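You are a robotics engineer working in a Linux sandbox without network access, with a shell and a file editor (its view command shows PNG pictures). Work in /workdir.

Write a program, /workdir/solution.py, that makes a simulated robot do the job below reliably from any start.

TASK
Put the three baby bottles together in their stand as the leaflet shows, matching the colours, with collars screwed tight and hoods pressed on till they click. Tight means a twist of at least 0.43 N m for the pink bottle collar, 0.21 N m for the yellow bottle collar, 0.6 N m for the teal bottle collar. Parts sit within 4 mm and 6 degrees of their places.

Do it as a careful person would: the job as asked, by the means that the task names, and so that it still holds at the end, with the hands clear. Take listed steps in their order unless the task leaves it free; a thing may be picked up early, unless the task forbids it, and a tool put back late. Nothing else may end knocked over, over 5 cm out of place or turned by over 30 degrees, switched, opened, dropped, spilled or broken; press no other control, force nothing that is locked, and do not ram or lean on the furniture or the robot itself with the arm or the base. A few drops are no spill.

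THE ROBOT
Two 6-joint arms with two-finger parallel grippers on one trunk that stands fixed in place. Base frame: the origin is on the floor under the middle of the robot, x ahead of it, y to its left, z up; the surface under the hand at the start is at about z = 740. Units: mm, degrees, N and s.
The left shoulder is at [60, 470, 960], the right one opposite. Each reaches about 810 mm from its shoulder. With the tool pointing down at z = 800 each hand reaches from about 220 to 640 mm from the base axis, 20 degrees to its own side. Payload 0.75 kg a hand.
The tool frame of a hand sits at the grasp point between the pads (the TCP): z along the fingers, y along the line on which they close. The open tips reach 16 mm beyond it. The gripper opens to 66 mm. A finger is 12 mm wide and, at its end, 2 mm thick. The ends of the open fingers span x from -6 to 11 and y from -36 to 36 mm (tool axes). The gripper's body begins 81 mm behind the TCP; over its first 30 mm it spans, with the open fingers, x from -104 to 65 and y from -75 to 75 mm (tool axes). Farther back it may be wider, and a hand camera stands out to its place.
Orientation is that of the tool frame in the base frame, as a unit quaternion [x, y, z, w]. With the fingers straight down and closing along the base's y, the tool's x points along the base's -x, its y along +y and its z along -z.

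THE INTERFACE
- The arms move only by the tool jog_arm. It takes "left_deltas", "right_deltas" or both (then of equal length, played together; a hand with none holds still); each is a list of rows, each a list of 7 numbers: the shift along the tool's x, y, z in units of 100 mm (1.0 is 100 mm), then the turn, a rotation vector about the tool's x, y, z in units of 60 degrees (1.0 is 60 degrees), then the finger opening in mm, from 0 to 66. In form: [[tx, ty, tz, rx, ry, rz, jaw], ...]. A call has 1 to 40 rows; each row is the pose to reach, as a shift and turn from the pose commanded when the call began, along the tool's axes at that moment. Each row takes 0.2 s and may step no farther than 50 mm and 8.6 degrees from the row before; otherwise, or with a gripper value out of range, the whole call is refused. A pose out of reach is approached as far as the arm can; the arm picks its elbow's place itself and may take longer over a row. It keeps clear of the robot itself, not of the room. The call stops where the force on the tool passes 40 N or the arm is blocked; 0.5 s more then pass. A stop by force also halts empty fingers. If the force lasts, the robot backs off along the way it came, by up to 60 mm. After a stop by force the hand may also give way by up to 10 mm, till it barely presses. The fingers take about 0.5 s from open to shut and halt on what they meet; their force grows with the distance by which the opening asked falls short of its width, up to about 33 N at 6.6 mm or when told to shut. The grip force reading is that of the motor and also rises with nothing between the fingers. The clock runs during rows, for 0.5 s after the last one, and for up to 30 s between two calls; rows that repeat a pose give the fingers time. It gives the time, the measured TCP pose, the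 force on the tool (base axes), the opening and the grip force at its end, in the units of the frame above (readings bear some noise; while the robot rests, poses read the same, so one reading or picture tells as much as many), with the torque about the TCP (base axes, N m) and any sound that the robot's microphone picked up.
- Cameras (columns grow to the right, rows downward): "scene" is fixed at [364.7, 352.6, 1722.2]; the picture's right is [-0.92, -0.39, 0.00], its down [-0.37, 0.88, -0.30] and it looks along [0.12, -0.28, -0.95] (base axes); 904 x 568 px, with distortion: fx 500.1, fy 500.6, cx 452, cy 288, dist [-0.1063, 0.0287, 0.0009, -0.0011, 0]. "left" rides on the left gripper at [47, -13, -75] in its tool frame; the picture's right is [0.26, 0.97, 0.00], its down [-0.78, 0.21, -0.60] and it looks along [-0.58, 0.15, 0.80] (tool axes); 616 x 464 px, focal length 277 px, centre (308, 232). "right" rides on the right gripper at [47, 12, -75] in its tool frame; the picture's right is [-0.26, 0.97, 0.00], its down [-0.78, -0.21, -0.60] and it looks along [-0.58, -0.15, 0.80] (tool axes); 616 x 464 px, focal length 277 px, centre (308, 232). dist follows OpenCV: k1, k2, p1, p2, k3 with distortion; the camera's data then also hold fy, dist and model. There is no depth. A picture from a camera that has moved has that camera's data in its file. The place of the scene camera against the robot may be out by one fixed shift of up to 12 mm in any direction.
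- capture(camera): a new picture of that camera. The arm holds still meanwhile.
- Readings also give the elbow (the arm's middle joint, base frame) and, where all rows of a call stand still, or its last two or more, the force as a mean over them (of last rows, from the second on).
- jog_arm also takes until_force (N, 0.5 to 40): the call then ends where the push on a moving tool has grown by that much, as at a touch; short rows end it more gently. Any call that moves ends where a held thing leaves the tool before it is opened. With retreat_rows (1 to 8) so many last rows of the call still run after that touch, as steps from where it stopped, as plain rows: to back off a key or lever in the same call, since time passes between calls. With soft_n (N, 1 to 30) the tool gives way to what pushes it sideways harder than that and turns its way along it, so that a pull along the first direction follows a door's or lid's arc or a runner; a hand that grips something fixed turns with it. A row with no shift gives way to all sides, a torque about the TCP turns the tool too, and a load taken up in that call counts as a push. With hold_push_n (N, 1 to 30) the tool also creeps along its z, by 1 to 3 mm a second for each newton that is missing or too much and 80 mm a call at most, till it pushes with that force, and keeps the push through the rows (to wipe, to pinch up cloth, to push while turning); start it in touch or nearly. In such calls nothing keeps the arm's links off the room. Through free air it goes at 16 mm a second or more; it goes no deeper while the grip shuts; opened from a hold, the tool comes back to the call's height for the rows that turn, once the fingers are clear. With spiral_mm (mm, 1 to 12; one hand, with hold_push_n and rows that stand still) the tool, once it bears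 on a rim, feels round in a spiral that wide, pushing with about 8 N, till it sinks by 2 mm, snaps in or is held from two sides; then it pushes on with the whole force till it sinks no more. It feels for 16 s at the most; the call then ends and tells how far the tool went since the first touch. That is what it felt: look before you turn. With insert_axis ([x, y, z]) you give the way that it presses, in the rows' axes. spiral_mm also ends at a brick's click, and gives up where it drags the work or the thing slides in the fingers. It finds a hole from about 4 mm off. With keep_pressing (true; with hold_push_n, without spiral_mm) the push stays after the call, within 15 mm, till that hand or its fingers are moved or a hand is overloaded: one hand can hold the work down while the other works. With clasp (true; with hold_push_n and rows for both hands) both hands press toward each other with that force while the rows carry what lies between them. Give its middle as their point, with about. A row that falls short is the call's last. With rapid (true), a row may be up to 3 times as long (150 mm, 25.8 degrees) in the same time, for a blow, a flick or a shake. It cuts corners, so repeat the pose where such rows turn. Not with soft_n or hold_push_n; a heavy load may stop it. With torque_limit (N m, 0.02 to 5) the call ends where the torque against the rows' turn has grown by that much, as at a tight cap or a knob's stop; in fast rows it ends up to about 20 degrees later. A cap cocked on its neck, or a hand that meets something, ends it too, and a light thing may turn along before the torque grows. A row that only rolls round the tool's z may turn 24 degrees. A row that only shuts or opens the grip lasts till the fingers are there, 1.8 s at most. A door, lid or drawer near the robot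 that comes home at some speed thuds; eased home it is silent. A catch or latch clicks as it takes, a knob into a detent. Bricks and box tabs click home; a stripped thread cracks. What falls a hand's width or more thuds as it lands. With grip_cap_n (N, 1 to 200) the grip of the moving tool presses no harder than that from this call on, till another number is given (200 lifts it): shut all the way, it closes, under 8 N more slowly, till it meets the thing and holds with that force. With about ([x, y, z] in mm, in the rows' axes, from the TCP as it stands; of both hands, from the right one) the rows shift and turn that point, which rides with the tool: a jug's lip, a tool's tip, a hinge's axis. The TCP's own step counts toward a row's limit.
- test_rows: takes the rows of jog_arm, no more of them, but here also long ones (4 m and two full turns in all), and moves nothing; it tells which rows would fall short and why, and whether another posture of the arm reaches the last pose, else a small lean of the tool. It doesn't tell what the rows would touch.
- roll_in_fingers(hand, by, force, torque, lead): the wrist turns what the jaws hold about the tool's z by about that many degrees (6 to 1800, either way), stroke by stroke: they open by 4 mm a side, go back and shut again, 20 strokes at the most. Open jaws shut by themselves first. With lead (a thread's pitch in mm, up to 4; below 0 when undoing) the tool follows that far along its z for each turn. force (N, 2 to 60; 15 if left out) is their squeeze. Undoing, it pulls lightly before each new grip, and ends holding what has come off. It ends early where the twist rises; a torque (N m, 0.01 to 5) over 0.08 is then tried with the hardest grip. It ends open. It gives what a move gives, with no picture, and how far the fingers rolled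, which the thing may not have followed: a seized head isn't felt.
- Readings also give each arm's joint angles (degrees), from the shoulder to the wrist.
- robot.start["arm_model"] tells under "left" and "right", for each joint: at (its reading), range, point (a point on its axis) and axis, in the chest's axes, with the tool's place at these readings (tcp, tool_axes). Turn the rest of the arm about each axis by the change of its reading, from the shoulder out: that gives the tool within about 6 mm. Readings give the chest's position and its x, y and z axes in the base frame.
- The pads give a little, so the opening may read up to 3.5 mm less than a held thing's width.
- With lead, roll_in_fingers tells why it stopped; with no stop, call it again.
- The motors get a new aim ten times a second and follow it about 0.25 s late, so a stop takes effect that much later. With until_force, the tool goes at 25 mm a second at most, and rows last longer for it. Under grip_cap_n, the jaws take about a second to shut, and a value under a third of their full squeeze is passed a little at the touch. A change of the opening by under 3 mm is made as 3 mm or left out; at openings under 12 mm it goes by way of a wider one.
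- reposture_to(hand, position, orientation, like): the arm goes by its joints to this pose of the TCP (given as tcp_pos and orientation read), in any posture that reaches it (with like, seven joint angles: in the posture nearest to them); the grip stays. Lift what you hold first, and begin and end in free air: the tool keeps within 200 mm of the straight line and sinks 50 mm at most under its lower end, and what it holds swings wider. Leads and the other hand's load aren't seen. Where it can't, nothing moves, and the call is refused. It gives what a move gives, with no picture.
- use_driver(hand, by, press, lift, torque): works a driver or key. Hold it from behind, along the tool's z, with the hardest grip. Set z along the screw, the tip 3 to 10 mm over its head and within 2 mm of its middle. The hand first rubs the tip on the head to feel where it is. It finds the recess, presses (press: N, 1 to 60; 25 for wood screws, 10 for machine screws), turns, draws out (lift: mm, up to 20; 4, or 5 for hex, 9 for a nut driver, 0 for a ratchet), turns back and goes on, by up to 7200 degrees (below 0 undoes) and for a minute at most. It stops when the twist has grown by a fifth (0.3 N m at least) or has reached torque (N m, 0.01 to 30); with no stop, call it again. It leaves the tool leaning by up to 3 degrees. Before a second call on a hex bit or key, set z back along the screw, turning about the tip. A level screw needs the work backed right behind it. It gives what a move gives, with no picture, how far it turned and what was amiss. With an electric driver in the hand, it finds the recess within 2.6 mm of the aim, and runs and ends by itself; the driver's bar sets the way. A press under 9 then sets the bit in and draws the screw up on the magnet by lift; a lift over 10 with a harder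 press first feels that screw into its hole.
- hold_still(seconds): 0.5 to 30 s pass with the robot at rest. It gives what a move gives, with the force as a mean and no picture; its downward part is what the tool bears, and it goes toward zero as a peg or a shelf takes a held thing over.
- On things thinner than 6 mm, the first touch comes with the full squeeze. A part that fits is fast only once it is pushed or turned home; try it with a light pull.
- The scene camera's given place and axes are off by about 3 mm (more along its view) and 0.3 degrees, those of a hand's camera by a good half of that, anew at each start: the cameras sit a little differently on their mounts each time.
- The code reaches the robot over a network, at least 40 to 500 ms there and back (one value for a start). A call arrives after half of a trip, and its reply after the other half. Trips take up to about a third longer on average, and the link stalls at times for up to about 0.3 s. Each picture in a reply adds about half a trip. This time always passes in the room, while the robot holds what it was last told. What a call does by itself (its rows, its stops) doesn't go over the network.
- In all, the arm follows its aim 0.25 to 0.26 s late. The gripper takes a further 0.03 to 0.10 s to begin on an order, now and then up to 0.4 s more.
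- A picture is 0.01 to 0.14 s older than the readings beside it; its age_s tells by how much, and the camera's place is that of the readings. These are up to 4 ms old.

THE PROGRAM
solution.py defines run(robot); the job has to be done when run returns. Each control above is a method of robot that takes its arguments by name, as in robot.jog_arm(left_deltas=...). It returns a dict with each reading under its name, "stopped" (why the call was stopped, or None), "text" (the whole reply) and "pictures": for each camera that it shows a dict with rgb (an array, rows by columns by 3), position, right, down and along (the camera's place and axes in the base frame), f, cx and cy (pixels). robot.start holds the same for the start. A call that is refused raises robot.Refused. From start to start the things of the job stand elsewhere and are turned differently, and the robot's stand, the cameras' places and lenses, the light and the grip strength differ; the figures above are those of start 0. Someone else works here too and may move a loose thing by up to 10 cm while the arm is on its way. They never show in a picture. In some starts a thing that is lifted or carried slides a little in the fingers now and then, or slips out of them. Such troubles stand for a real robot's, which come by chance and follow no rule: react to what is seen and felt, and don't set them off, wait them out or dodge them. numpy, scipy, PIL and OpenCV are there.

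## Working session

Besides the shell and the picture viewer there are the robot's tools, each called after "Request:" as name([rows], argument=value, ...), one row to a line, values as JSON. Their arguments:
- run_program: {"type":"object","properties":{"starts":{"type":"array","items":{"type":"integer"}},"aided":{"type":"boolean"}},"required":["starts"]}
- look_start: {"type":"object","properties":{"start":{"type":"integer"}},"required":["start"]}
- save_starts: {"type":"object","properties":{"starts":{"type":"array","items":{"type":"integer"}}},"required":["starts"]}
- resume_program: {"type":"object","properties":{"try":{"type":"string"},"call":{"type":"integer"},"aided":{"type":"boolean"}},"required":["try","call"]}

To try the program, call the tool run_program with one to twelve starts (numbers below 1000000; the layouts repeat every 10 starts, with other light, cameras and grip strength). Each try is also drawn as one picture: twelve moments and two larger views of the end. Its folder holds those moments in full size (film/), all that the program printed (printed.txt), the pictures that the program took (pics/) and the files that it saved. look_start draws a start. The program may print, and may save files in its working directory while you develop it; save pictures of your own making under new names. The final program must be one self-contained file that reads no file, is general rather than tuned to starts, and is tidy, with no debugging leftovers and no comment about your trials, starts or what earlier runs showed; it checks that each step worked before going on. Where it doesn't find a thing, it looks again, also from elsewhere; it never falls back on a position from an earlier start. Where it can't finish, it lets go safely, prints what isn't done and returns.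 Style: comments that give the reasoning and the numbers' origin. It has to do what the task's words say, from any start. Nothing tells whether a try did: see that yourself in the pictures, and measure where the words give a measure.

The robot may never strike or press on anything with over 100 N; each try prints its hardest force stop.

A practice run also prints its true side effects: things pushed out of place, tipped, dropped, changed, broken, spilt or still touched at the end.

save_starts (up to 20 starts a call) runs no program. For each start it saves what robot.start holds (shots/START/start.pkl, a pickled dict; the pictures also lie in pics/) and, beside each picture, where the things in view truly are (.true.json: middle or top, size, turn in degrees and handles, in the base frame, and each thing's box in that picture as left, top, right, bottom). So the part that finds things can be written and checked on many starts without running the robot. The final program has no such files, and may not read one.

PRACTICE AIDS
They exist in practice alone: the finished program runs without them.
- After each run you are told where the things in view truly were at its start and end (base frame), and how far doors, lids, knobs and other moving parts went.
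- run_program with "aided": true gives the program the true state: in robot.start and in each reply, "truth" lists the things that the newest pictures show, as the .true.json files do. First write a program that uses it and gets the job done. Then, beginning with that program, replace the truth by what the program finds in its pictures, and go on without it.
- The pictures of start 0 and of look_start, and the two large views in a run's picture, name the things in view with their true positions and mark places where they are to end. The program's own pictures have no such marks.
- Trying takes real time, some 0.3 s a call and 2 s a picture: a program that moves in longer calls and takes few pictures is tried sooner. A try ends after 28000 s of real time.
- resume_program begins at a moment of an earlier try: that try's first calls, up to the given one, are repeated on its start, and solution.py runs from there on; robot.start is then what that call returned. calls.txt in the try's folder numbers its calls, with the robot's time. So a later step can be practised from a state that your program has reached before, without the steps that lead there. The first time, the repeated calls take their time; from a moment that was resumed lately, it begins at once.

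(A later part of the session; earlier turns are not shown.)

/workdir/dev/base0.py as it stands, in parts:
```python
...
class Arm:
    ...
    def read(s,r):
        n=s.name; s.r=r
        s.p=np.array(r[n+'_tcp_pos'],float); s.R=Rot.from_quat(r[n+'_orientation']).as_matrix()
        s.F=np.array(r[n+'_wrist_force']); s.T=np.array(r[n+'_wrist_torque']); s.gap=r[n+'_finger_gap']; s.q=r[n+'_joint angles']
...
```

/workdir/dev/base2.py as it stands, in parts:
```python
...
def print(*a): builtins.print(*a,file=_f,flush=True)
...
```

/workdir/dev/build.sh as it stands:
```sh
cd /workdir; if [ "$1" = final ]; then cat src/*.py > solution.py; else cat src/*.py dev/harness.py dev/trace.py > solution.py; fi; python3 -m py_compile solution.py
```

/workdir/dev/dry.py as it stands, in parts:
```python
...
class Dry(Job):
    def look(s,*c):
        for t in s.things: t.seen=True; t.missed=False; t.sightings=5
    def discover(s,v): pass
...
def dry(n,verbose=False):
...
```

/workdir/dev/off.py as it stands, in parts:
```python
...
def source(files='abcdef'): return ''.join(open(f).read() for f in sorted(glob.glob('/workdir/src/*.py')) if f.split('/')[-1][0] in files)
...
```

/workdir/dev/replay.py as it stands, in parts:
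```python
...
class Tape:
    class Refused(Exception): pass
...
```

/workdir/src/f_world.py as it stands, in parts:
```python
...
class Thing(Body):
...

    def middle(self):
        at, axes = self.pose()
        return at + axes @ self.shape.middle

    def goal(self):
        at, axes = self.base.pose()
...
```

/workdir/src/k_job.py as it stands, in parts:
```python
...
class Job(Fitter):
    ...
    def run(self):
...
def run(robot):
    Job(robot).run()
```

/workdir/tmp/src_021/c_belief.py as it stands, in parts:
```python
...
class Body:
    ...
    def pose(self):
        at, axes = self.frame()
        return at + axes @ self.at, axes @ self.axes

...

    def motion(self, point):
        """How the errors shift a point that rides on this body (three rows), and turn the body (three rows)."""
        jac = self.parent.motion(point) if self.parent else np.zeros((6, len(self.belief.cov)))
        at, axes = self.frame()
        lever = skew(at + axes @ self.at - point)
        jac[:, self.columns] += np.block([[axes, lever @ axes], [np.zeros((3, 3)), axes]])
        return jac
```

```bash
cd /workdir && for f in dev/off.py dev/dry.py dev/harness.py dev/trace.py dev/replay.py dev/tr.py dev/events.py dev/all10.sh dev/dry10.sh dev/lg.sh dev/mont.py; do echo "=== $f"; cat $f; done
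```

```text
=== dev/off.py
import pickle,sys,glob,time,cv2,numpy as np
np.set_printoptions(suppress=True,precision=1,linewidth=220)
def source(files='abcdef'): return ''.join(open(f).read() for f in sorted(glob.glob('/workdir/src/*.py')) if f.split('/')[-1][0] in files)
open('/workdir/tmp/m.py','w').write(source('abcdefgh')) ; sys.path.insert(0,'/workdir/tmp')
import m; from m import *
class Fake:
    def __init__(s,start): s.start=start
    def capture(s,camera): return s.next
def decode(r):
    r=dict(r); r['pictures']={k:{**v,'rgb':cv2.imdecode(v['rgb'],1)} for k,v in r['pictures'].items()}; return r
def truth_of(th,tr):
    c=[t for t in tr if (th.name.split()[-1]==t['name'].split()[-1]) and (th.paint not in COLOURS or th.paint in t['name'])]
    return min(c,key=lambda t:norm(np.array(t['centre'])-th.point())) if c else None
def draw(view,fits,sc=1):
    im=cv2.resize(np.clip(view.rgb,0,255).astype(np.uint8),None,fx=sc,fy=sc,interpolation=cv2.INTER_CUBIC)
    for th,f in fits.items():
        if not f: continue
        at,ax=th.pose(); u=view.project(at+f.points@ax.T); e=abs(np.sum((f.pixels-u)*f.normals,1))
        for p,ok in zip(u,(e<1.2)&(f.sure>.3)): cv2.circle(im,tuple((((p+.5)*sc-.5)*8).astype(int)),8,(0,255,0) if ok else (255,0,0),-1,shift=3)
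        cv2.putText(im,f'{f.quality:.2f}',tuple((u.mean(0)*sc).astype(int)),0,.4,(0,0,255),1)
    return im
def short(th): return ''.join(w[0] for w in th.name.split()) if ' ' in th.name else th.name[:2]
def replay(path,show=False,keep=None,hook=None):
    st,calls=pickle.load(open(path,'rb')); rb=Fake(st); w=World(rb); tr={}; n=0; ims=[]
    for name,kw,r in calls:
        if name!='capture':
            for a in w.arms: a.note(r)
            continue
        rb.next=decode(r); cam={'scene':w.overhead,'left':w.left.camera,'right':w.right.camera}[kw['camera']]
        for t in r['truth']: tr[t['name'],round(t['centre'][0]/30),round(t['centre'][1]/30)]=t
        t0=time.time(); v=w.look(cam)[0]
        if hook: hook(w,v)
        if show: print(n,kw['camera'][0],f'{time.time()-t0:.1f}s',' '.join(f"{short(t)}:{f.quality:.2f}/{f.surprise:.1f}{'' if getattr(f,'good',1) else '!%d'%f.extent}" for t,f in v.fits.items() if f))
        if keep and n in keep: ims.append(draw(v,v.fits))
        n+=1
    return w,list(tr.values()),ims
def report(w,tr):
    P=[(t,np.array(truth_of(t,tr)['centre'][:2])) for t in w.things if t.known and truth_of(t,tr)]
    A=np.array([t.point()[:2] for t,_ in P]); B=np.array([p for _,p in P]); a,b=A-A.mean(0),B-B.mean(0)
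    ang=np.arctan2(np.sum(a[:,0]*b[:,1]-a[:,1]*b[:,0]),np.sum(a*b)); E=a@about_z(ang)[:2,:2].T-b
    print('shift',A.mean(0)-B.mean(0),f'{ang/DEG:.2f}','missing',[t.name for t in w.things if not t.known],' '.join(f'{short(t)}{norm(e):.1f}' for (t,_),e in zip(P,E)))
if __name__=='__main__':
    keep=[int(k) for k in sys.argv[2].split(',')] if len(sys.argv)>2 else None
    for s in sys.argv[1].split(','):
        w,tr,ims=replay(f'/workdir/runs/014_start{s}/calls.pkl',keep is not None,keep); report(w,tr)
        if keep:
            for a in w.arms: print(a.name,a.offset/DEG,a.sag/DEG*1000,a.shift,a.camera.at)
            ims=[cv2.resize(i,(616,464)) if i.shape[1]!=616 else i for i in ims]; ims+=[ims[0]*0]*(-len(ims)%3)
            cv2.imwrite('/workdir/tmp/a.png',np.vstack([np.hstack(ims[k:k+3]) for k in range(0,len(ims),3)])[...,::-1])
=== dev/dry.py
# dry run of the planning: perfect arm, perfect eyes
import sys; sys.path.insert(0,'/workdir/dev')
from off import *
from layouts import load
class Dry(Job):
    def look(s,*c):
        for t in s.things: t.seen=True; t.missed=False; t.sightings=5
    def discover(s,v): pass
    def read_labels(s,v): pass
def dry(n,verbose=False):
    st,_=pickle.load(open(f'/workdir/runs/014_start{n or 10}/calls.pkl','rb')); j=Dry(Fake(st)); tr=load(n); stat=dict(rows=0)
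    for th in j.things:
        t=[t for t in tr if th.name.split()[-1]==t['name'].split()[-1] and (th.paint not in COLOURS or th.paint in t['name'])][0]; tr.remove(t)
        th.put(None,[*t['centre'][:2],t['foot_top_z'][0]],about_z(t['yaw']*DEG),0,0); th.known=True
    j.labels=np.eye(3)*3
    for a in j.arms:
        def follow(path,free=True,a=a): a.read=path[-1].copy(); stat['rows']+=len(path); a.gap=a.gap if a.held else a.jaw
        def grip(jaw,force=200,a=a):
            a.jaw=a.gap=jaw
            if jaw==0:
                th=min([t for t in j.things if t.kind!='tray'],key=lambda t:t.shape.distance(((a.pose()[0]+8*a.pose()[1][:,2]-t.point())@t.pose()[1])[None])[0]); a.gap=dict(stand=14,bottle=53,teat=18,collar=46,hood=44)[th.kind]
        def sink(d,f,a=a): a.read=a.inverse(a.pose()[0]-d*UP,a.pose()[1])
        a.sink=sink
        def roll(ang,step,a=a,**o): min(j.collars.values(),key=lambda c:norm(c.point()-a.pose()[0])).at[2]=107; a.read=a.read+np.eye(6)[5]*ang; a.torque=np.array([0,0,1.]); return 'x'
        def command(aims,a=a,**o): a.heard='snap'
        a.follow,a.grip,a.roll,a.command=follow,grip,roll,command; a.leap=lambda q,a=a: a.follow(q[None])
    for name in('bring_stand','take','put','tighten','press','watch'):
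        def wrapd(*x,f=getattr(j,name),name=name):
            t0=time.time(); r0=stat['rows']; th=x[0].held if name=='put' else x[1] if name=='take' else None; f(*x)
            a=x[0] if x and isinstance(x[0],Arm) else j.left
            if verbose: print(f'  {name} {th.name if th else ""} {time.time()-t0:.1f}s rows {stat["rows"]-r0}',(a.q/DEG).round(),'tilt',round(np.arccos(-a.pose()[1][2,2])/DEG))
            if name=='bring_stand': print(n,'stand',j.stand.point(),round(heading(j.stand.axes[:,0])/DEG),end=' ' if not verbose else '\n')
        setattr(j,name,wrapd)
    t0=time.time()
    try: j.run(); print(n,'ok',stat,f'{time.time()-t0:.0f}s')
    except Failed as e: print(n,'FAILED',e)
if __name__=='__main__':
    for n in sys.argv[1].split(','): dry(int(n),len(sys.argv)>2)
=== dev/harness.py
# ---- development harness (not part of the final program)
import pickle, builtins, time, traceback
np.set_printoptions(suppress=True, linewidth=220, precision=1)
_log = open('log.txt', 'w')
def dbg(*a): builtins.print(*a, file=_log, flush=True)
class Spy:
    def __init__(s, robot):
        s._r = robot; s.start = robot.start; s.Refused = robot.Refused; s.calls = []; s.n = 0; s.last = robot.start; s.truth = None
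    def __getattr__(s, name):
        def call(**kw):
            r = getattr(s._r, name)(**kw); s.n += 1
            keep = dict(r)
            if r.get('pictures'): keep['pictures'] = {k: {**v, 'rgb': cv2.imencode('.png', v['rgb'])[1]} for k, v in r['pictures'].items()}; s.truth = r.get('truth')
            if name != 'capture': s.last = r
            s.calls.append((name, kw, keep)); return r
        return call
_run = run
def run(robot):
    spy = Spy(robot); globals()['SPY'] = spy
    try: _run(spy)
    except BaseException: dbg(traceback.format_exc()); raise
    finally: pickle.dump((robot.start, spy.calls), open('calls.pkl', 'wb'))
=== dev/trace.py
# ---- development tracing (not part of the final program)
import os
os.makedirs('ov', exist_ok=True)
def short(th): return ''.join(w[0] for w in th.name.split()) if ' ' in th.name else th.name[:2]
def f1(v, n=1): return '(' + ','.join(f'{x:.{n}f}' for x in v) + ')'
def truth_of(th, tr):
    c = [t for t in tr or [] if (th.name.split()[-1] == t['name'].split()[-1]) and (th.paint not in COLOURS or th.paint in t['name'])]
    mid = th.pose()[0] + th.pose()[1] @ th.shape.middle
    return min(c, key=lambda t: norm(np.array(t['centre']) - mid)) if c else None
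def overlay(view):
    im = np.clip(view.rgb, 0, 255).astype(np.uint8).copy()
    for th, f in view.fits.items():
        if not f: continue
        at, ax = th.pose(); u = view.project(at + f.points @ ax.T); e = abs(np.sum((f.pixels - u) * f.normals, 1))
        for p, ok in zip(u, (e < 1.2) & (f.sure > .3)):
            if abs(p).max() < 3000: cv2.circle(im, tuple((p * 8).astype(int).tolist()), 6, (0, 255, 0) if ok else (255, 0, 0), -1, shift=3)
        if abs(u).max() < 3000: cv2.putText(im, f'{f.quality:.2f}', tuple(u.mean(0).astype(int).tolist()), 0, .4, (0, 0, 255), 1)
    return im
_study = World.study
def study(s, camera, *a, **k):
    t0 = time.process_time(); view = _study(s, camera, *a, **k)
    out = []
    for th, f in view.fits.items():
        if not f: continue
        w = f"{short(th)}:{f.quality:.2f}".replace('0.', '.') + ('' if getattr(f, 'good', 1) else f'!{f.extent:.0f}/{f.surprise:.0f}')
        if th.name != 'finger' and th.known:
            t = truth_of(th, SPY.truth)
            if t:
                at, ax = th.pose(); e = at + ax @ th.shape.middle - t['centre']; tilt = np.arccos(np.clip(ax[2, 2], -1, 1)) / DEG
                if th in FOCUS or th.parent in s.arms or norm(e) > 12 and th.kind != 'tray': w += f1(e) + (f'<{tilt:.1f}/{t["tilt"]}>' if max(tilt, t['tilt']) > 1.5 else '')
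        out.append(w)
    dbg(f'#{SPY.n} look {camera.name} {time.process_time() - t0:.1f}s', ' '.join(out))
    cv2.imwrite(f'ov/{SPY.n:03d}.jpg', overlay(view)[..., ::-1], [1, 88])
    return view
World.study = study
FOCUS = []
_jog = Arm.jog
def jog(s, rows, **o):
    r = _jog(s, rows, **o); at, ax = s.pose()
    heard = ' '.join(l for l in s.reply['text'].splitlines() if l.startswith('heard'))
    dbg(f'#{SPY.n} {s.name[0].upper()} t={s.reply["clock"]:.0f} n={len(rows)} {f1(at)} q6={s.read[5] / DEG:.0f} F{f1(s.force, 0)} T{f1(s.torque, 2)} gap {s.gap:.1f}', {k: v for k, v in o.items() if k != 'insert_axis'} or '', r or '', ' '.join(l[l.index('(row'):] for l in s.reply['text'].splitlines() if 'out of reach' in l and '(row' in l), heard, 'RTz %.2f' % s.reply['right_wrist_torque'][2] if s.name == 'left' and 48 < s.reply['right_finger_gap'] < 56 else '')
    return r
Arm.jog = jog
def traced(name):
    f = getattr(Job, name)
    def g(s, *a, **k):
        things = [x for x in a if isinstance(x, Thing)] + [x.held for x in a if isinstance(x, Arm) and x.held]
        things += [d[x] for x in a if isinstance(x, str) and x in COLOURS for d in (s.bottles, s.collars, s.hoods)]
        old = FOCUS[:]; FOCUS[:] = things + [s.stand]
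        dbg(f'== {name}', *[getattr(x, 'name', x) for x in a if not isinstance(x, (np.ndarray, dict))], *[t.name for t in things[-1:]], f'#{SPY.n}')
        try: return f(s, *a, **k)
        except Failed as e: dbg('!! FAILED', name, e); raise
        finally: FOCUS[:] = old
    setattr(Job, name, g)
for _n in ('survey', 'bring_stand', 'take', 'put', 'tighten', 'press', 'free_hands', 'find', 'check', 'set_down'):
    if hasattr(Job, _n): traced(_n)
_leap = Arm.leap
def leap(s, q):
    r = _leap(s, q); dbg(f'#{SPY.n} {s.name[0].upper()} leap t={s.reply["clock"]:.0f} {f1(s.pose()[0])} dq', f1((s.q - q) / DEG), r or ''); return r
Arm.leap = leap
=== dev/replay.py
# replays a run's replies through its own (or the current) program up to a call; gives the job as it stood before that call
import pickle,sys,glob,time,cv2,numpy as np,types,os
np.set_printoptions(suppress=True,precision=2,linewidth=220)
class Stop(BaseException): pass
def decode(r):
    r=dict(r)
    if r.get('pictures'): r['pictures']={k:{**v,'rgb':cv2.imdecode(v['rgb'],1)} for k,v in r['pictures'].items()}
    return r
class Tape:
    class Refused(Exception): pass
    def __init__(s,run): s.start,s.calls=pickle.load(open(f'/workdir/runs/{run}/calls.pkl','rb')); s.n=0; s.stop=10**9; s.hook=None
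    def __getattr__(s,name):
        def call(**kw):
            if s.n>=min(s.stop-1,len(s.calls)): raise Stop
            nm,k,r=s.calls[s.n]
            if nm!=name or kw.get('camera')!=k.get('camera'): print('deviates at',s.n+1); raise Stop
            s.n+=1
            if s.hook: s.hook(s.n)
            return decode(r)
        return call
def module(run=None):
    src=open(f'/workdir/runs/{run}/solution.py').read().split('# ---- development harness')[0] if run else ''.join(open(f).read() for f in sorted(glob.glob('/workdir/src/*.py')))
    name='old' if run else 'new'; open(f'/workdir/tmp/{name}.py','w').write(src); sys.path.insert(0,'/workdir/tmp'); sys.modules.pop(name,None)
    return __import__(name)
def states(run,calls):
    """Pickles of the job just before each of these calls, made with the run's own program, and cached."""
    path=lambda n:f'/workdir/runs/{run}/state{n}.pkl'
    need=[n for n in calls if not os.path.exists(path(n))]
    if need:
        m=module(run); tape=Tape(run); tape.stop=max(need)+1; job=m.Job(tape)
        class P(pickle.Pickler):
            def persistent_id(s,o): return 'tape' if o is tape else 'TABLE' if o is m.TABLE else 'PLATFORM' if o is m.PLATFORM else None
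        def hook(n):
            if n in need:
                with open(path(n),'wb') as f: P(f).dump(job)
        tape.hook=hook
        try: job.run()
        except (Stop,m.Failed): pass
def load(run,n,m):
    """The job before call n, with the classes of module m; the next call gives that call's reply."""
    states(run,[n]); tape=Tape(run); tape.n=n-1
    class U(pickle.Unpickler):
        def persistent_load(s,k): return tape if k=='tape' else getattr(m,k)
        def find_class(s,mod,name): return getattr(m,name) if mod=='old' else super().find_class(mod,name)
    job=U(open(f'/workdir/runs/{run}/state{n}.pkl','rb')).load()
    for a in job.arms:
        a.errors=a.errors.copy(); a.offset,a.sag,a.play,a.shift=np.split(a.errors,[6,12,18])
    return job
def camera(job,n):
    return {'scene':job.overhead,'left':job.left.camera,'right':job.right.camera}[job.robot.calls[n-1][1]['camera']]
def draw(view,fits,sc=1):
    im=cv2.resize(np.clip(view.rgb,0,255).astype(np.uint8),None,fx=sc,fy=sc,interpolation=cv2.INTER_CUBIC)
    for th,f in fits.items():
        if not f: continue
        at,ax=f.pose; u=view.project(at+f.points@ax.T); e=abs(np.sum((f.pixels-u)*f.normals,1))
        for p,ok in zip(u,(e<1.2)&(f.sure>.3)): cv2.circle(im,tuple((((p+.5)*sc-.5)*8).astype(int).tolist()),8,(0,255,0) if ok else (255,0,0),-1,shift=3)
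        cv2.putText(im,f'{f.quality:.2f}',tuple((u.mean(0)*sc).astype(int).tolist()),0,.4,(0,0,255),1)
    return im
=== dev/tr.py
import pickle,sys,numpy as np
st,calls=pickle.load(open(f'/workdir/runs/{sys.argv[1]}/calls.pkl','rb')); last=None
for n in range(int(sys.argv[2]),min(int(sys.argv[3]),len(calls))+1):
    nm,k,r=calls[n-1]; ts=[]
    for key in sys.argv[4:]:
        c=[t for t in r.get('truth',[]) if all(w in t['name'] for w in key.split())]
        ts+=[min(c,key=lambda t:np.linalg.norm(np.subtract(t['centre'],ts[0]['centre'])))] if ts and c else c
    s=' | '.join('%d,%d,%d t%d y%d'%(*t['centre'],t['tilt'],t['yaw']) for t in ts)
    if s!=last: print(n,nm[:3],s)
    last=s
=== dev/events.py
# things that moved while no hand was near them
import pickle,sys,numpy as np,glob
for f in [g for a in sys.argv[1:] for g in sorted(glob.glob(f'/workdir/runs/{a}*/calls.pkl'))]:
    st,calls=pickle.load(open(f,'rb')); last={}; hands=[st['left_tcp_pos'],st['right_tcp_pos']]
    for n,(nm,k,r) in enumerate(calls):
        before=hands; hands=[r[s+'_tcp_pos'] for s in('left','right')] if 'left_tcp_pos' in r else hands; now={}
        for t in [t for t in r.get('truth',[]) if 'tray' not in t['name']]: now.setdefault(t['name'],[]).append(np.array(t['centre']))
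        for name,P in now.items():
            if name in last and len(P)==len(last[name])==(3 if 'teat' in name else 2 if 'tray' in name else 1):
                for p,q in zip(last[name],P):
                    d=[min(np.linalg.norm(np.array(H)-x,axis=1)) for H,x in((before,p),(hands,q),(hands,p))]
                    if np.linalg.norm(p-q)>12 and max(d[:2])>(150 if 'stand' in name else 45): print(f.split('/')[-2],n+1,name,p,'->',q,'hand before/after',np.round(d),r.get('stopped'))
            if len(P)>=len(last.get(name,[])): last[name]=P
=== dev/all10.sh
cd /workdir; python3 -c "
import sys; sys.path.insert(0,'dev'); import off" ; (python3 dev/off.py 1,2,3,4,5 > tmp/o1 & sleep 1; python3 dev/off.py 6,7,8,9,10 > tmp/o2; wait; cat tmp/o1 tmp/o2)
=== dev/dry10.sh
cd /workdir; export OMP_NUM_THREADS=1; (python3 dev/dry.py 0,1,2,3,4 > tmp/o1 2>&1 & sleep 1; python3 dev/dry.py 5,6,7,8,9 > tmp/o2 2>&1; wait; cat tmp/o1 tmp/o2)
=== dev/lg.sh
# lg.sh run from to : the log between two call numbers
awk -v a=$2 -v b=$3 '{ if ($1 ~ /^#/) n=substr($1,2)+0; if (n>=a && n<=b) print }' /workdir/runs/$1/log.txt | sed -E 's/ (tr|fi):(1\.00|\.[6-9][0-9])( |$)/ /g; s/ (tr|fi):(1\.00|\.[6-9][0-9])( |$)/ /g; s/ [a-z]+:[.0-9]+![0-9]?[0-9]\/[0-9]+//g; s/\{.grip_cap_n.: ([0-9]+)\}/cap\1/; s/ +/ /g' | cut -c1-${4:-220}
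=== dev/mont.py
import sys
from PIL import Image, ImageDraw
def mont(files,out,cols=3,scale=1.0,crop=None):
    ims=[Image.open(f).convert('RGB') for f in files]
    if crop: ims=[i.crop(crop) for i in ims]
    ims=[i.resize((int(i.width*scale),int(i.height*scale)),Image.LANCZOS) for i in ims]
    w=max(i.width for i in ims); h=max(i.height for i in ims)
    W=Image.new('RGB',(w*cols,h*((len(ims)+cols-1)//cols)))
    for j,i in enumerate(ims):
        ImageDraw.Draw(i).text((3,3),files[j].split('/')[-1],fill=(255,0,255))
        W.paste(i,((j%cols)*w,(j//cols)*h))
    W.save(out)
if __name__=='__main__':
    mont(sys.argv[4:],sys.argv[1],int(sys.argv[2]),float(sys.argv[3]))
```

```bash
cd /workdir && python3 - <<'E'
import re
s=open('dev/off.py').read()
s=s.replace("source('abcdefgh')","source('abcdefghijk')")
s=s.replace("class Fake:\n","class Fake:\n    class Refused(Exception): pass\n")
s=s.replace("t0=time.time(); v=w.look(cam)[0]","t0=time.time(); v=w.look(cam); w.discover(v)")
open('dev/off.py','w').write(s)
s=open('dev/dry.py').read()
s=s.replace("""    try: j.run(); print(n,'ok',stat,f'{time.time()-t0:.0f}s')
    except Failed as e: print(n,'FAILED',e)""","""    j.SETBACKS=1; j.run(); print(n,stat,f'{time.time()-t0:.0f}s')""")
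open('dev/dry.py','w').write(s)
E
time sh dev/dry10.sh 2>&1 | cut -c1-200 | head -60
```

```text
0 stand [345.  90. 740.] -10 Done. Twists read: pink 1.00 N m, yellow 1.00 N m, teal 1.00 N m
0 {'rows': 1410} 6s
1 stand [345.  90. 740.] -10 Done. Twists read: pink 1.00 N m, yellow 1.00 N m, teal 1.00 N m
1 {'rows': 1402} 7s
2 stand [345.  90. 740.] -10 Done. Twists read: pink 1.00 N m, yellow 1.00 N m, teal 1.00 N m
2 {'rows': 1404} 6s
3 stand [345.  90. 740.] -10 Done. Twists read: pink 1.00 N m, yellow 1.00 N m, teal 1.00 N m
3 {'rows': 1390} 6s
4 stand [345.  90. 740.] -10 Done. Twists read: pink 1.00 N m, yellow 1.00 N m, teal 1.00 N m
4 {'rows': 1394} 6s
5 stand [345.  90. 740.] -10 Done. Twists read: pink 1.00 N m, yellow 1.00 N m, teal 1.00 N m
5 {'rows': 1431} 7s
6 stand [345.  90. 740.] -10 Done. Twists read: pink 1.00 N m, yellow 1.00 N m, teal 1.00 N m
6 {'rows': 1425} 7s
7 stand [345.  90. 740.] -10 Done. Twists read: pink 1.00 N m, yellow 1.00 N m, teal 1.00 N m
7 {'rows': 1434} 7s
8 stand [345.  90. 740.] -10 Done. Twists read: pink 1.00 N m, yellow 1.00 N m, teal 1.00 N m
8 {'rows': 1402} 6s
9 stand [345.  90. 740.] -10 Done. Twists read: pink 1.00 N m, yellow 1.00 N m, teal 1.00 N m
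9 {'rows': 1405} 7s
real	0m37.474s
user	1m10.369s
sys	0m0.352s
```

```bash
cd /workdir && sh dev/build.sh && df -h /workdir | tail -1 && du -sh runs
```

```text
/dev/vda        252G  2.4G   79G   3% /
915M	runs
```

Request:
run_program(starts=[0,1,2,3], aided=true)

```text
start 0: the program crashed; ended at 15 s after 5 calls; force stops 0; side effects: none; picture: runs/026_start0/film.png
truly, at the start (base frame, mm): wooden bottle stand middle [478.0, 73.0, 758.0], turned -101.0 degrees; pink baby bottle middle [553.0, 382.0, 804.0], turned -97.0 degrees; bottle teat middle [458.0, 309.0, 766.0], turned -97.0 degrees; yellow baby bottle middle [637.0, 372.0, 804.0], turned -72.0 degrees; bottle teat middle [543.0, 299.0, 766.0], turned -97.0 degrees; teal baby bottle middle [468.0, 392.0, 804.0], turned -47.0 degrees; bottle teat middle [627.0, 289.0, 766.0], turned -97.0 degrees; pink bottle collar middle [605.0, -228.0, 755.0], turned -110.0 degrees; pink bottle hood middle [418.0, -244.0, 766.0], turned -110.0 degrees; yellow bottle collar middle [445.0, -169.0, 755.0], turned -110.0 degrees; yellow bottle hood middle [497.0, -274.0, 766.0], turned -110.0 degrees; teal bottle collar middle [525.0, -199.0, 755.0], turned -110.0 degrees; teal bottle hood middle [577.0, -303.0, 766.0], turned -110.0 degrees; drying tray middle [548.0, 342.0, 747.0], turned -97.0 degrees; drying tray middle [511.0, -236.0, 747.0], turned -110.0 degrees
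truly, at the end (base frame, mm): wooden bottle stand middle [478.0, 73.0, 758.0], turned -101.0 degrees; pink baby bottle middle [553.0, 382.0, 804.0], turned -97.0 degrees; bottle teat middle [458.0, 309.0, 766.0], turned -97.0 degrees; yellow baby bottle middle [637.0, 372.0, 804.0], turned -72.0 degrees; bottle teat middle [543.0, 299.0, 766.0], turned -97.0 degrees; teal baby bottle middle [468.0, 392.0, 804.0], turned -47.0 degrees; bottle teat middle [627.0, 289.0, 766.0], turned -97.0 degrees; pink bottle collar middle [605.0, -228.0, 755.0], turned -110.0 degrees; pink bottle hood middle [418.0, -244.0, 766.0], turned -110.0 degrees; yellow bottle collar middle [445.0, -169.0, 755.0], turned -110.0 degrees; yellow bottle hood middle [497.0, -274.0, 766.0], turned -110.0 degrees; teal bottle collar middle [525.0, -199.0, 755.0], turned -110.0 degrees; teal bottle hood middle [577.0, -303.0, 766.0], turned -110.0 degrees; drying tray middle [548.0, 342.0, 747.0], turned -97.0 degrees; drying tray middle [511.0, -236.0, 747.0], turned -110.0 degrees
Traceback (most recent call last):
  File "solution.py", line 1826, in run
    try: _run(spy)
         ~~~~^^^^^
  File "solution.py", line 1806, in run
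    Job(robot).run()
    ~~~~~~~~~~~~~~^^
  File "solution.py", line 1783, in run
    while self.step():
          ~~~~~~~~~^^
  File "solution.py", line 1734, in step
    self.survey()
    ~~~~~~~~~~~^^
  File "solution.py", line 1879, in g
    try: return f(s, *a, **k)
                ~^^^^^^^^^^^^
  File "solution.py", line 1200, in survey
    view = self.look(arm.camera)
  File "solution.py", line 1048, in look
    return [self.study(camera) for camera in cameras][-1]
            ~~~~~~~~~~^^^^^^^^
  File "solution.py", line 1849, in study
    t0 = time.process_time(); view = _study(s, camera, *a, **k)
                                     ~~~~~~^^^^^^^^^^^^^^^^^^^^
  File "solution.py", line 1029, in study
    view.fits = self.update(view, fingers + known)
                ~~~~~~~~~~~^^^^^^^^^^^^^^^^^^^^^^^
  File "solution.py", line 940, in update
    jac = self.relative(view, thing)[1]
          ~~~~~~~~~~~~~^^^^^^^^^^^^^
  File "solution.py", line 924, in relative
    middle = thing.middle()
             ^^^^^^^^^^^^
AttributeError: 'Body' object has no attribute 'middle'

start 1: the program crashed; ended at 14 s after 5 calls; force stops 0; side effects: none; picture: runs/026_start1/film.png
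truly, at the start (base frame, mm): wooden bottle stand middle [504.0, 103.0, 758.0], turned -75.0 degrees; pink baby bottle middle [676.0, 413.0, 804.0], turned -104.0 degrees; bottle teat middle [574.0, 351.0, 766.0], turned -104.0 degrees; yellow baby bottle middle [759.0, 393.0, 804.0], turned -79.0 degrees; bottle teat middle [657.0, 331.0, 766.0], turned -104.0 degrees; teal baby bottle middle [594.0, 433.0, 804.0], turned -54.0 degrees; bottle teat middle [739.0, 311.0, 766.0], turned -104.0 degrees; pink bottle collar middle [518.0, -113.0, 755.0], turned -101.0 degrees; pink bottle hood middle [337.0, -160.0, 766.0], turned -101.0 degrees; yellow bottle collar middle [351.0, -82.0, 755.0], turned -101.0 degrees; yellow bottle hood middle [420.0, -176.0, 766.0], turned -101.0 degrees; teal bottle collar middle [435.0, -97.0, 755.0], turned -101.0 degrees; teal bottle hood middle [504.0, -192.0, 766.0], turned -101.0 degrees; drying tray middle [667.0, 374.0, 747.0], turned -104.0 degrees; drying tray middle [427.0, -137.0, 747.0], turned -101.0 degrees
truly, at the end (base frame, mm): wooden bottle stand middle [504.0, 103.0, 758.0], turned -75.0 degrees; pink baby bottle middle [676.0, 413.0, 804.0], turned -104.0 degrees; bottle teat middle [574.0, 351.0, 766.0], turned -104.0 degrees; yellow baby bottle middle [759.0, 393.0, 804.0], turned -79.0 degrees; bottle teat middle [657.0, 331.0, 766.0], turned -104.0 degrees; teal baby bottle middle [594.0, 433.0, 804.0], turned -54.0 degrees; bottle teat middle [739.0, 311.0, 766.0], turned -104.0 degrees; pink bottle collar middle [518.0, -113.0, 755.0], turned -101.0 degrees; pink bottle hood middle [337.0, -160.0, 766.0], turned -101.0 degrees; yellow bottle collar middle [351.0, -82.0, 755.0], turned -101.0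 degrees; yellow bottle hood middle [420.0, -176.0, 766.0], turned -101.0 degrees; teal bottle collar middle [435.0, -97.0, 755.0], turned -101.0 degrees; teal bottle hood middle [504.0, -192.0, 766.0], turned -101.0 degrees; drying tray middle [667.0, 374.0, 747.0], turned -104.0 degrees
Traceback (most recent call last):
  File "solution.py", line 1826, in run
    try: _run(spy)
         ~~~~^^^^^
  File "solution.py", line 1806, in run
    Job(robot).run()
    ~~~~~~~~~~~~~~^^
  File "solution.py", line 1783, in run
    while self.step():
          ~~~~~~~~~^^
  File "solution.py", line 1734, in step
    self.survey()
    ~~~~~~~~~~~^^
  File "solution.py", line 1879, in g
    try: return f(s, *a, **k)
                ~^^^^^^^^^^^^
  File "solution.py", line 1200, in survey
    view = self.look(arm.camera)
  File "solution.py", line 1048, in look
    return [self.study(camera) for camera in cameras][-1]
            ~~~~~~~~~~^^^^^^^^
  File "solution.py", line 1849, in study
    t0 = time.process_time(); view = _study(s, camera, *a, **k)
                                     ~~~~~~^^^^^^^^^^^^^^^^^^^^
  File "solution.py", line 1029, in study
    view.fits = self.update(view, fingers + known)
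                ~~~~~~~~~~~^^^^^^^^^^^^^^^^^^^^^^^
  File "solution.py", line 940, in update
    jac = self.relative(view, thing)[1]
          ~~~~~~~~~~~~~^^^^^^^^^^^^^
  File "solution.py", line 924, in relative
    middle = thing.middle()
             ^^^^^^^^^^^^
AttributeError: 'Body' object has no attribute 'middle'

start 2: the program crashed; ended at 14 s after 5 calls; force stops 0; side effects: none; picture: runs/026_start2/film.png
truly, at the start (base frame, mm): wooden bottle stand middle [465.0, 84.0, 758.0], turned -80.0 degrees; pink baby bottle middle [632.0, 397.0, 804.0], turned -106.0 degrees; bottle teat middle [526.0, 341.0, 766.0], turned -106.0 degrees; yellow baby bottle middle [713.0, 373.0, 804.0], turned -81.0 degrees; bottle teat middle [608.0, 316.0, 766.0], turned -106.0 degrees; teal baby bottle middle [550.0, 421.0, 804.0], turned -56.0 degrees; bottle teat middle [689.0, 292.0, 766.0], turned -106.0 degrees; pink bottle collar middle [653.0, -163.0, 755.0], turned -93.0 degrees; pink bottle hood middle [479.0, -234.0, 766.0], turned -93.0 degrees; yellow bottle collar middle [483.0, -154.0, 755.0], turned -93.0 degrees; yellow bottle hood middle [564.0, -239.0, 766.0], turned -93.0 degrees; teal bottle collar middle [568.0, -159.0, 755.0], turned -93.0 degrees; teal bottle hood middle [649.0, -243.0, 766.0], turned -93.0 degrees; drying tray middle [566.0, -199.0, 747.0], turned -93.0 degrees
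truly, at the end (base frame, mm): wooden bottle stand middle [465.0, 84.0, 758.0], turned -80.0 degrees; pink baby bottle middle [632.0, 397.0, 804.0], turned -106.0 degrees; bottle teat middle [526.0, 341.0, 766.0], turned -106.0 degrees; yellow baby bottle middle [713.0, 373.0, 804.0], turned -81.0 degrees; bottle teat middle [608.0, 316.0, 766.0], turned -106.0 degrees; teal baby bottle middle [550.0, 421.0, 804.0], turned -56.0 degrees; bottle teat middle [689.0, 292.0, 766.0], turned -106.0 degrees; pink bottle collar middle [653.0, -163.0, 755.0], turned -93.0 degrees; pink bottle hood middle [479.0, -234.0, 766.0], turned -93.0 degrees; yellow bottle collar middle [483.0, -154.0, 755.0], turned -93.0 degrees; yellow bottle hood middle [564.0, -239.0, 766.0], turned -93.0 degrees; teal bottle collar middle [568.0, -159.0, 755.0], turned -93.0 degrees; teal bottle hood middle [649.0, -243.0, 766.0], turned -93.0 degrees; drying tray middle [620.0, 359.0, 747.0], turned -106.0 degrees
Traceback (most recent call last):
  File "solution.py", line 1826, in run
    try: _run(spy)
         ~~~~^^^^^
  File "solution.py", line 1806, in run
    Job(robot).run()
    ~~~~~~~~~~~~~~^^
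  File "solution.py", line 1783, in run
    while self.step():
          ~~~~~~~~~^^
  File "solution.py", line 1734, in step
    self.survey()
    ~~~~~~~~~~~^^
  File "solution.py", line 1879, in g
    try: return f(s, *a, **k)
                ~^^^^^^^^^^^^
  File "solution.py", line 1200, in survey
    view = self.look(arm.camera)
  File "solution.py", line 1048, in look
    return [self.study(camera) for camera in cameras][-1]
            ~~~~~~~~~~^^^^^^^^
  File "solution.py", line 1849, in study
    t0 = time.process_time(); view = _study(s, camera, *a, **k)
                                     ~~~~~~^^^^^^^^^^^^^^^^^^^^
  File "solution.py", line 1029, in study
    view.fits = self.update(view, fingers + known)
                ~~~~~~~~~~~^^^^^^^^^^^^^^^^^^^^^^^
  File "solution.py", line 940, in update
    jac = self.relative(view, thing)[1]
          ~~~~~~~~~~~~~^^^^^^^^^^^^^
  File "solution.py", line 924, in relative
    middle = thing.middle()
             ^^^^^^^^^^^^
AttributeError: 'Body' object has no attribute 'middle'

start 3: the program crashed; ended at 15 s after 5 calls; force stops 0; side effects: none; picture: runs/026_start3/film.png
truly, at the start (base frame, mm): wooden bottle stand middle [544.0, 85.0, 758.0], turned -82.0 degrees; pink baby bottle middle [450.0, 420.0, 804.0], turned -77.0 degrees; bottle teat middle [386.0, 319.0, 766.0], turned -77.0 degrees; yellow baby bottle middle [533.0, 439.0, 804.0], turned -52.0 degrees; bottle teat middle [469.0, 338.0, 766.0], turned -77.0 degrees; teal baby bottle middle [367.0, 401.0, 804.0], turned -27.0 degrees; bottle teat middle [552.0, 357.0, 766.0], turned -77.0 degrees; pink bottle collar middle [625.0, -167.0, 755.0], turned -80.0 degrees; pink bottle hood middle [471.0, -275.0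, 766.0], turned -80.0 degrees; yellow bottle collar middle [457.0, -196.0, 755.0], turned -80.0 degrees; yellow bottle hood middle [554.0, -260.0, 766.0], turned -80.0 degrees; teal bottle collar middle [541.0, -181.0, 755.0], turned -80.0 degrees; teal bottle hood middle [638.0, -246.0, 766.0], turned -80.0 degrees; drying tray middle [459.0, 381.0, 747.0], turned -77.0 degrees; drying tray middle [548.0, -221.0, 747.0], turned -80.0 degrees
truly, at the end (base frame, mm): wooden bottle stand middle [544.0, 85.0, 758.0], turned -82.0 degrees; pink baby bottle middle [450.0, 420.0, 804.0], turned -77.0 degrees; bottle teat middle [386.0, 319.0, 766.0], turned -77.0 degrees; yellow baby bottle middle [533.0, 439.0, 804.0], turned -52.0 degrees; bottle teat middle [469.0, 338.0, 766.0], turned -77.0 degrees; teal baby bottle middle [367.0, 401.0, 804.0], turned -27.0 degrees; bottle teat middle [552.0, 357.0, 766.0], turned -77.0 degrees; pink bottle collar middle [625.0, -167.0, 755.0], turned -80.0 degrees; pink bottle hood middle [471.0, -275.0, 766.0], turned -80.0 degrees; yellow bottle collar middle [457.0, -196.0, 755.0], turned -80.0 degrees; yellow bottle hood middle [554.0, -260.0, 766.0], turned -80.0 degrees; teal bottle collar middle [541.0, -181.0, 755.0], turned -80.0 degrees; teal bottle hood middle [638.0, -246.0, 766.0], turned -80.0 degrees; drying tray middle [459.0, 381.0, 747.0], turned -77.0 degrees
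Traceback (most recent call last):
  File "solution.py", line 1826, in run
    try: _run(spy)
         ~~~~^^^^^
  File "solution.py", line 1806, in run
    Job(robot).run()
    ~~~~~~~~~~~~~~^^
  File "solution.py", line 1783, in run
    while self.step():
          ~~~~~~~~~^^
  File "solution.py", line 1734, in step
    self.survey()
    ~~~~~~~~~~~^^
  File "solution.py", line 1879, in g
    try: return f(s, *a, **k)
                ~^^^^^^^^^^^^
  File "solution.py", line 1200, in survey
    view = self.look(arm.camera)
  File "solution.py", line 1048, in look
    return [self.study(camera) for camera in cameras][-1]
            ~~~~~~~~~~^^^^^^^^
  File "solution.py", line 1849, in study
    t0 = time.process_time(); view = _study(s, camera, *a, **k)
                                     ~~~~~~^^^^^^^^^^^^^^^^^^^^
  File "solution.py", line 1029, in study
    view.fits = self.update(view, fingers + known)
                ~~~~~~~~~~~^^^^^^^^^^^^^^^^^^^^^^^
  File "solution.py", line 940, in update
    jac = self.relative(view, thing)[1]
          ~~~~~~~~~~~~~^^^^^^^^^^^^^
  File "solution.py", line 924, in relative
    middle = thing.middle()
             ^^^^^^^^^^^^
AttributeError: 'Body' object has no attribute 'middle'
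```

```bash
cd /workdir && export OMP_NUM_THREADS=1 && python3 - <<'E'
s=open('src/f_world.py').read()
blk='''    def middle(self):
        at, axes = self.pose()
        return at + axes @ self.shape.middle

'''
s=s.replace(blk,'')
open('src/f_world.py','w').write(s)
s=open('src/c_belief.py').read()
s=s.replace("    def motion(self, point):",blk+"    def motion(self, point):")
open('src/c_belief.py','w').write(s)
E
python3 -m pyflakes --version 2>&1 | head -1; time sh dev/all10.sh 2>&1 | cut -c1-220 | head -30; sh dev/build.sh
```

```text
python3.13: No module named pyflakes
shift [-0.8 -3.4] 0.01 missing [] tr0.1 tr0.6 st0.7 pb0.7 yb0.4 tb0.4 te0.4 te0.9 te0.5 pc0.6 yc0.2 tc0.6 ph1.0 yh0.4 th0.3
shift [-0.1  2.6] 0.11 missing [] tr0.7 tr0.3 st0.7 pb0.3 yb0.5 tb0.7 te0.7 te0.6 te0.2 pc0.7 yc0.6 tc0.3 ph0.6 yh0.5 th0.7
shift [-4.6 -7.8] 0.31 missing ['teal bottle'] tr0.5 tr0.4 st0.5 pb0.4 yb0.2 te0.3 te0.5 te0.2 pc0.4 yc0.2 tc0.7 ph0.7 yh0.6 th0.6
shift [-4.4  0. ] 0.11 missing [] tr0.9 tr1.1 st0.4 pb1.0 yb0.7 tb0.4 te0.2 te0.7 te0.8 pc1.1 yc0.5 tc1.1 ph0.7 yh0.2 th0.8
shift [-4.  -2.2] -0.03 missing [] tr0.6 tr0.5 st0.2 pb0.4 yb0.5 tb0.7 te0.9 te0.8 te0.1 pc0.1 yc0.8 tc0.7 ph0.5 yh0.8 th0.9
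shift [-0.1 -7.7] 0.21 missing [] tr0.1 tr1.8 st0.4 pb0.6 yb1.0 tb0.6 te0.9 te0.3 te1.0 pc0.2 yc0.2 tc0.2 ph1.3 yh0.7 th0.3
shift [-0.8  4.4] 0.02 missing [] tr1.2 tr0.9 st0.1 pb0.7 yb0.2 tb0.5 te0.9 te0.7 te0.6 pc0.5 yc1.0 tc0.9 ph1.1 yh0.8 th0.8
shift [-4.3 -4.5] 0.14 missing [] tr0.8 tr1.2 st0.4 pb0.2 yb0.3 tb0.9 te1.1 te0.5 te0.6 pc0.7 yc0.7 tc0.4 ph0.4 yh0.5 th0.6
shift [ 4.2 -6.1] 0.37 missing [] tr0.7 tr1.1 st0.3 pb0.3 yb0.5 tb0.9 te0.7 te0.2 te0.4 pc0.6 yc0.3 tc0.4 ph0.8 yh0.8 th0.3
shift [ 2.  -0.3] 0.23 missing [] tr0.6 tr0.8 st0.5 pb0.7 yb0.7 tb0.8 te0.7 te0.5 te0.2 pc0.6 yc0.6 tc0.2 ph1.0 yh0.1 th1.0
real	0m28.484s
user	0m53.466s
sys	0m0.551s
```

```bash
cd /workdir && export OMP_NUM_THREADS=1 && python3 dev/off.py 3 0,1,2,3,4,5 2>&1 | cut -c1-250 | head -30
```

```text
0 s 1.7s st:0.91/1.2 tr:0.92/1.5 tr:1.00/1.2 yc:0.96/0.4 tc:0.90/0.3 pc:0.92/0.2 ph:0.93/1.2 te:0.91/0.6 yh:0.96/1.3 te:0.93/0.6 th:0.91/0.9 te:0.87/0.3
1 l 0.4s fi:1.00/1.4 fi:1.00/1.1 tr:0.80/1.9 st:0.82/0.8 te:0.92/1.1 te:0.92/0.7 te:0.96/0.2 yb:0.90/0.9
2 l 0.3s tr:1.00/1.5 yb:0.87/1.1 st:0.99/0.5 te:0.95/0.9 te:0.98/0.5 te:0.98/0.4 pb:0.78/1.7
3 l 0.3s fi:0.99/0.2 fi:0.90/0.5 st:1.00/1.0 tr:0.76/0.7 pb:0.83/1.1 te:0.97/0.8 te:0.98/0.7 yb:0.83/0.6
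4 l 0.3s fi:1.00/0.5 fi:1.00/0.5 st:0.88/1.2 yc:1.00/0.8 te:0.95/1.2 tc:0.98/0.6 tr:1.00/0.6 ph:0.99/0.3 yh:0.78/1.8!21
5 l 0.3s fi:0.98/0.3 fi:1.00/0.4 st:1.00/1.1 tr:0.80/0.6 pb:0.54/0.6!166 te:0.82/0.7 te:0.94/0.3 yb:0.74/0.8!21 tr:1.00/0.5!14
6 r 0.3s fi:1.00/1.4 fi:0.96/0.5 st:0.88/1.7 tr:0.99/1.3 yc:0.86/0.9 tc:0.88/0.7 pc:0.93/0.6 ph:0.96/1.3 yh:0.99/1.4 th:0.98/0.8
7 r 0.2s tr:0.92/1.2 yc:0.82/0.9 tc:0.94/0.8 yh:0.86/1.2 th:0.90/1.1 st:0.97/0.5 pc:0.86/0.3 ph:1.00/0.7
8 r 0.3s fi:1.00/0.4 fi:0.96/0.2 tc:0.96/1.0 tr:0.98/0.8 ph:0.98/1.6 yh:0.98/0.7 pc:0.98/0.5 th:0.96/0.7
9 r 0.3s fi:0.95/0.2 fi:0.99/0.2 st:0.96/1.3 yb:0.87/0.4 te:0.96/0.7 tr:0.90/0.1 te:0.93/0.7 tr:1.00/0.5 pb:0.89/0.4
10 r 0.2s fi:1.00/0.1 fi:1.00/0.4 st:0.99/0.6 tr:0.94/0.8 tc:0.95/0.6 yh:0.97/1.1 pc:0.93/0.4 th:0.94/0.8 ph:1.00/0.5
shift [-4.6 -7.8] 0.31 missing ['teal bottle'] tr0.5 tr0.4 st0.5 pb0.4 yb0.2 te0.3 te0.5 te0.2 pc0.4 yc0.2 tc0.7 ph0.7 yh0.6 th0.6
left [ 0.2 -0.3  0.5 -1.5 -1.1 -1.5] [ 0.  -0.1  0.2  0.3 -0.2  0. ] [-3.9 -3.9  1. ] [ 48.6 -11.3 -74.7]
right [ 0.6 -0.5  0.7 -3.3  1.5 -1.7] [ 0.  -0.  -0.1  0.6 -0.1  0. ] [-0.7 -1.  -2. ] [ 47.   13.4 -73.6]
```

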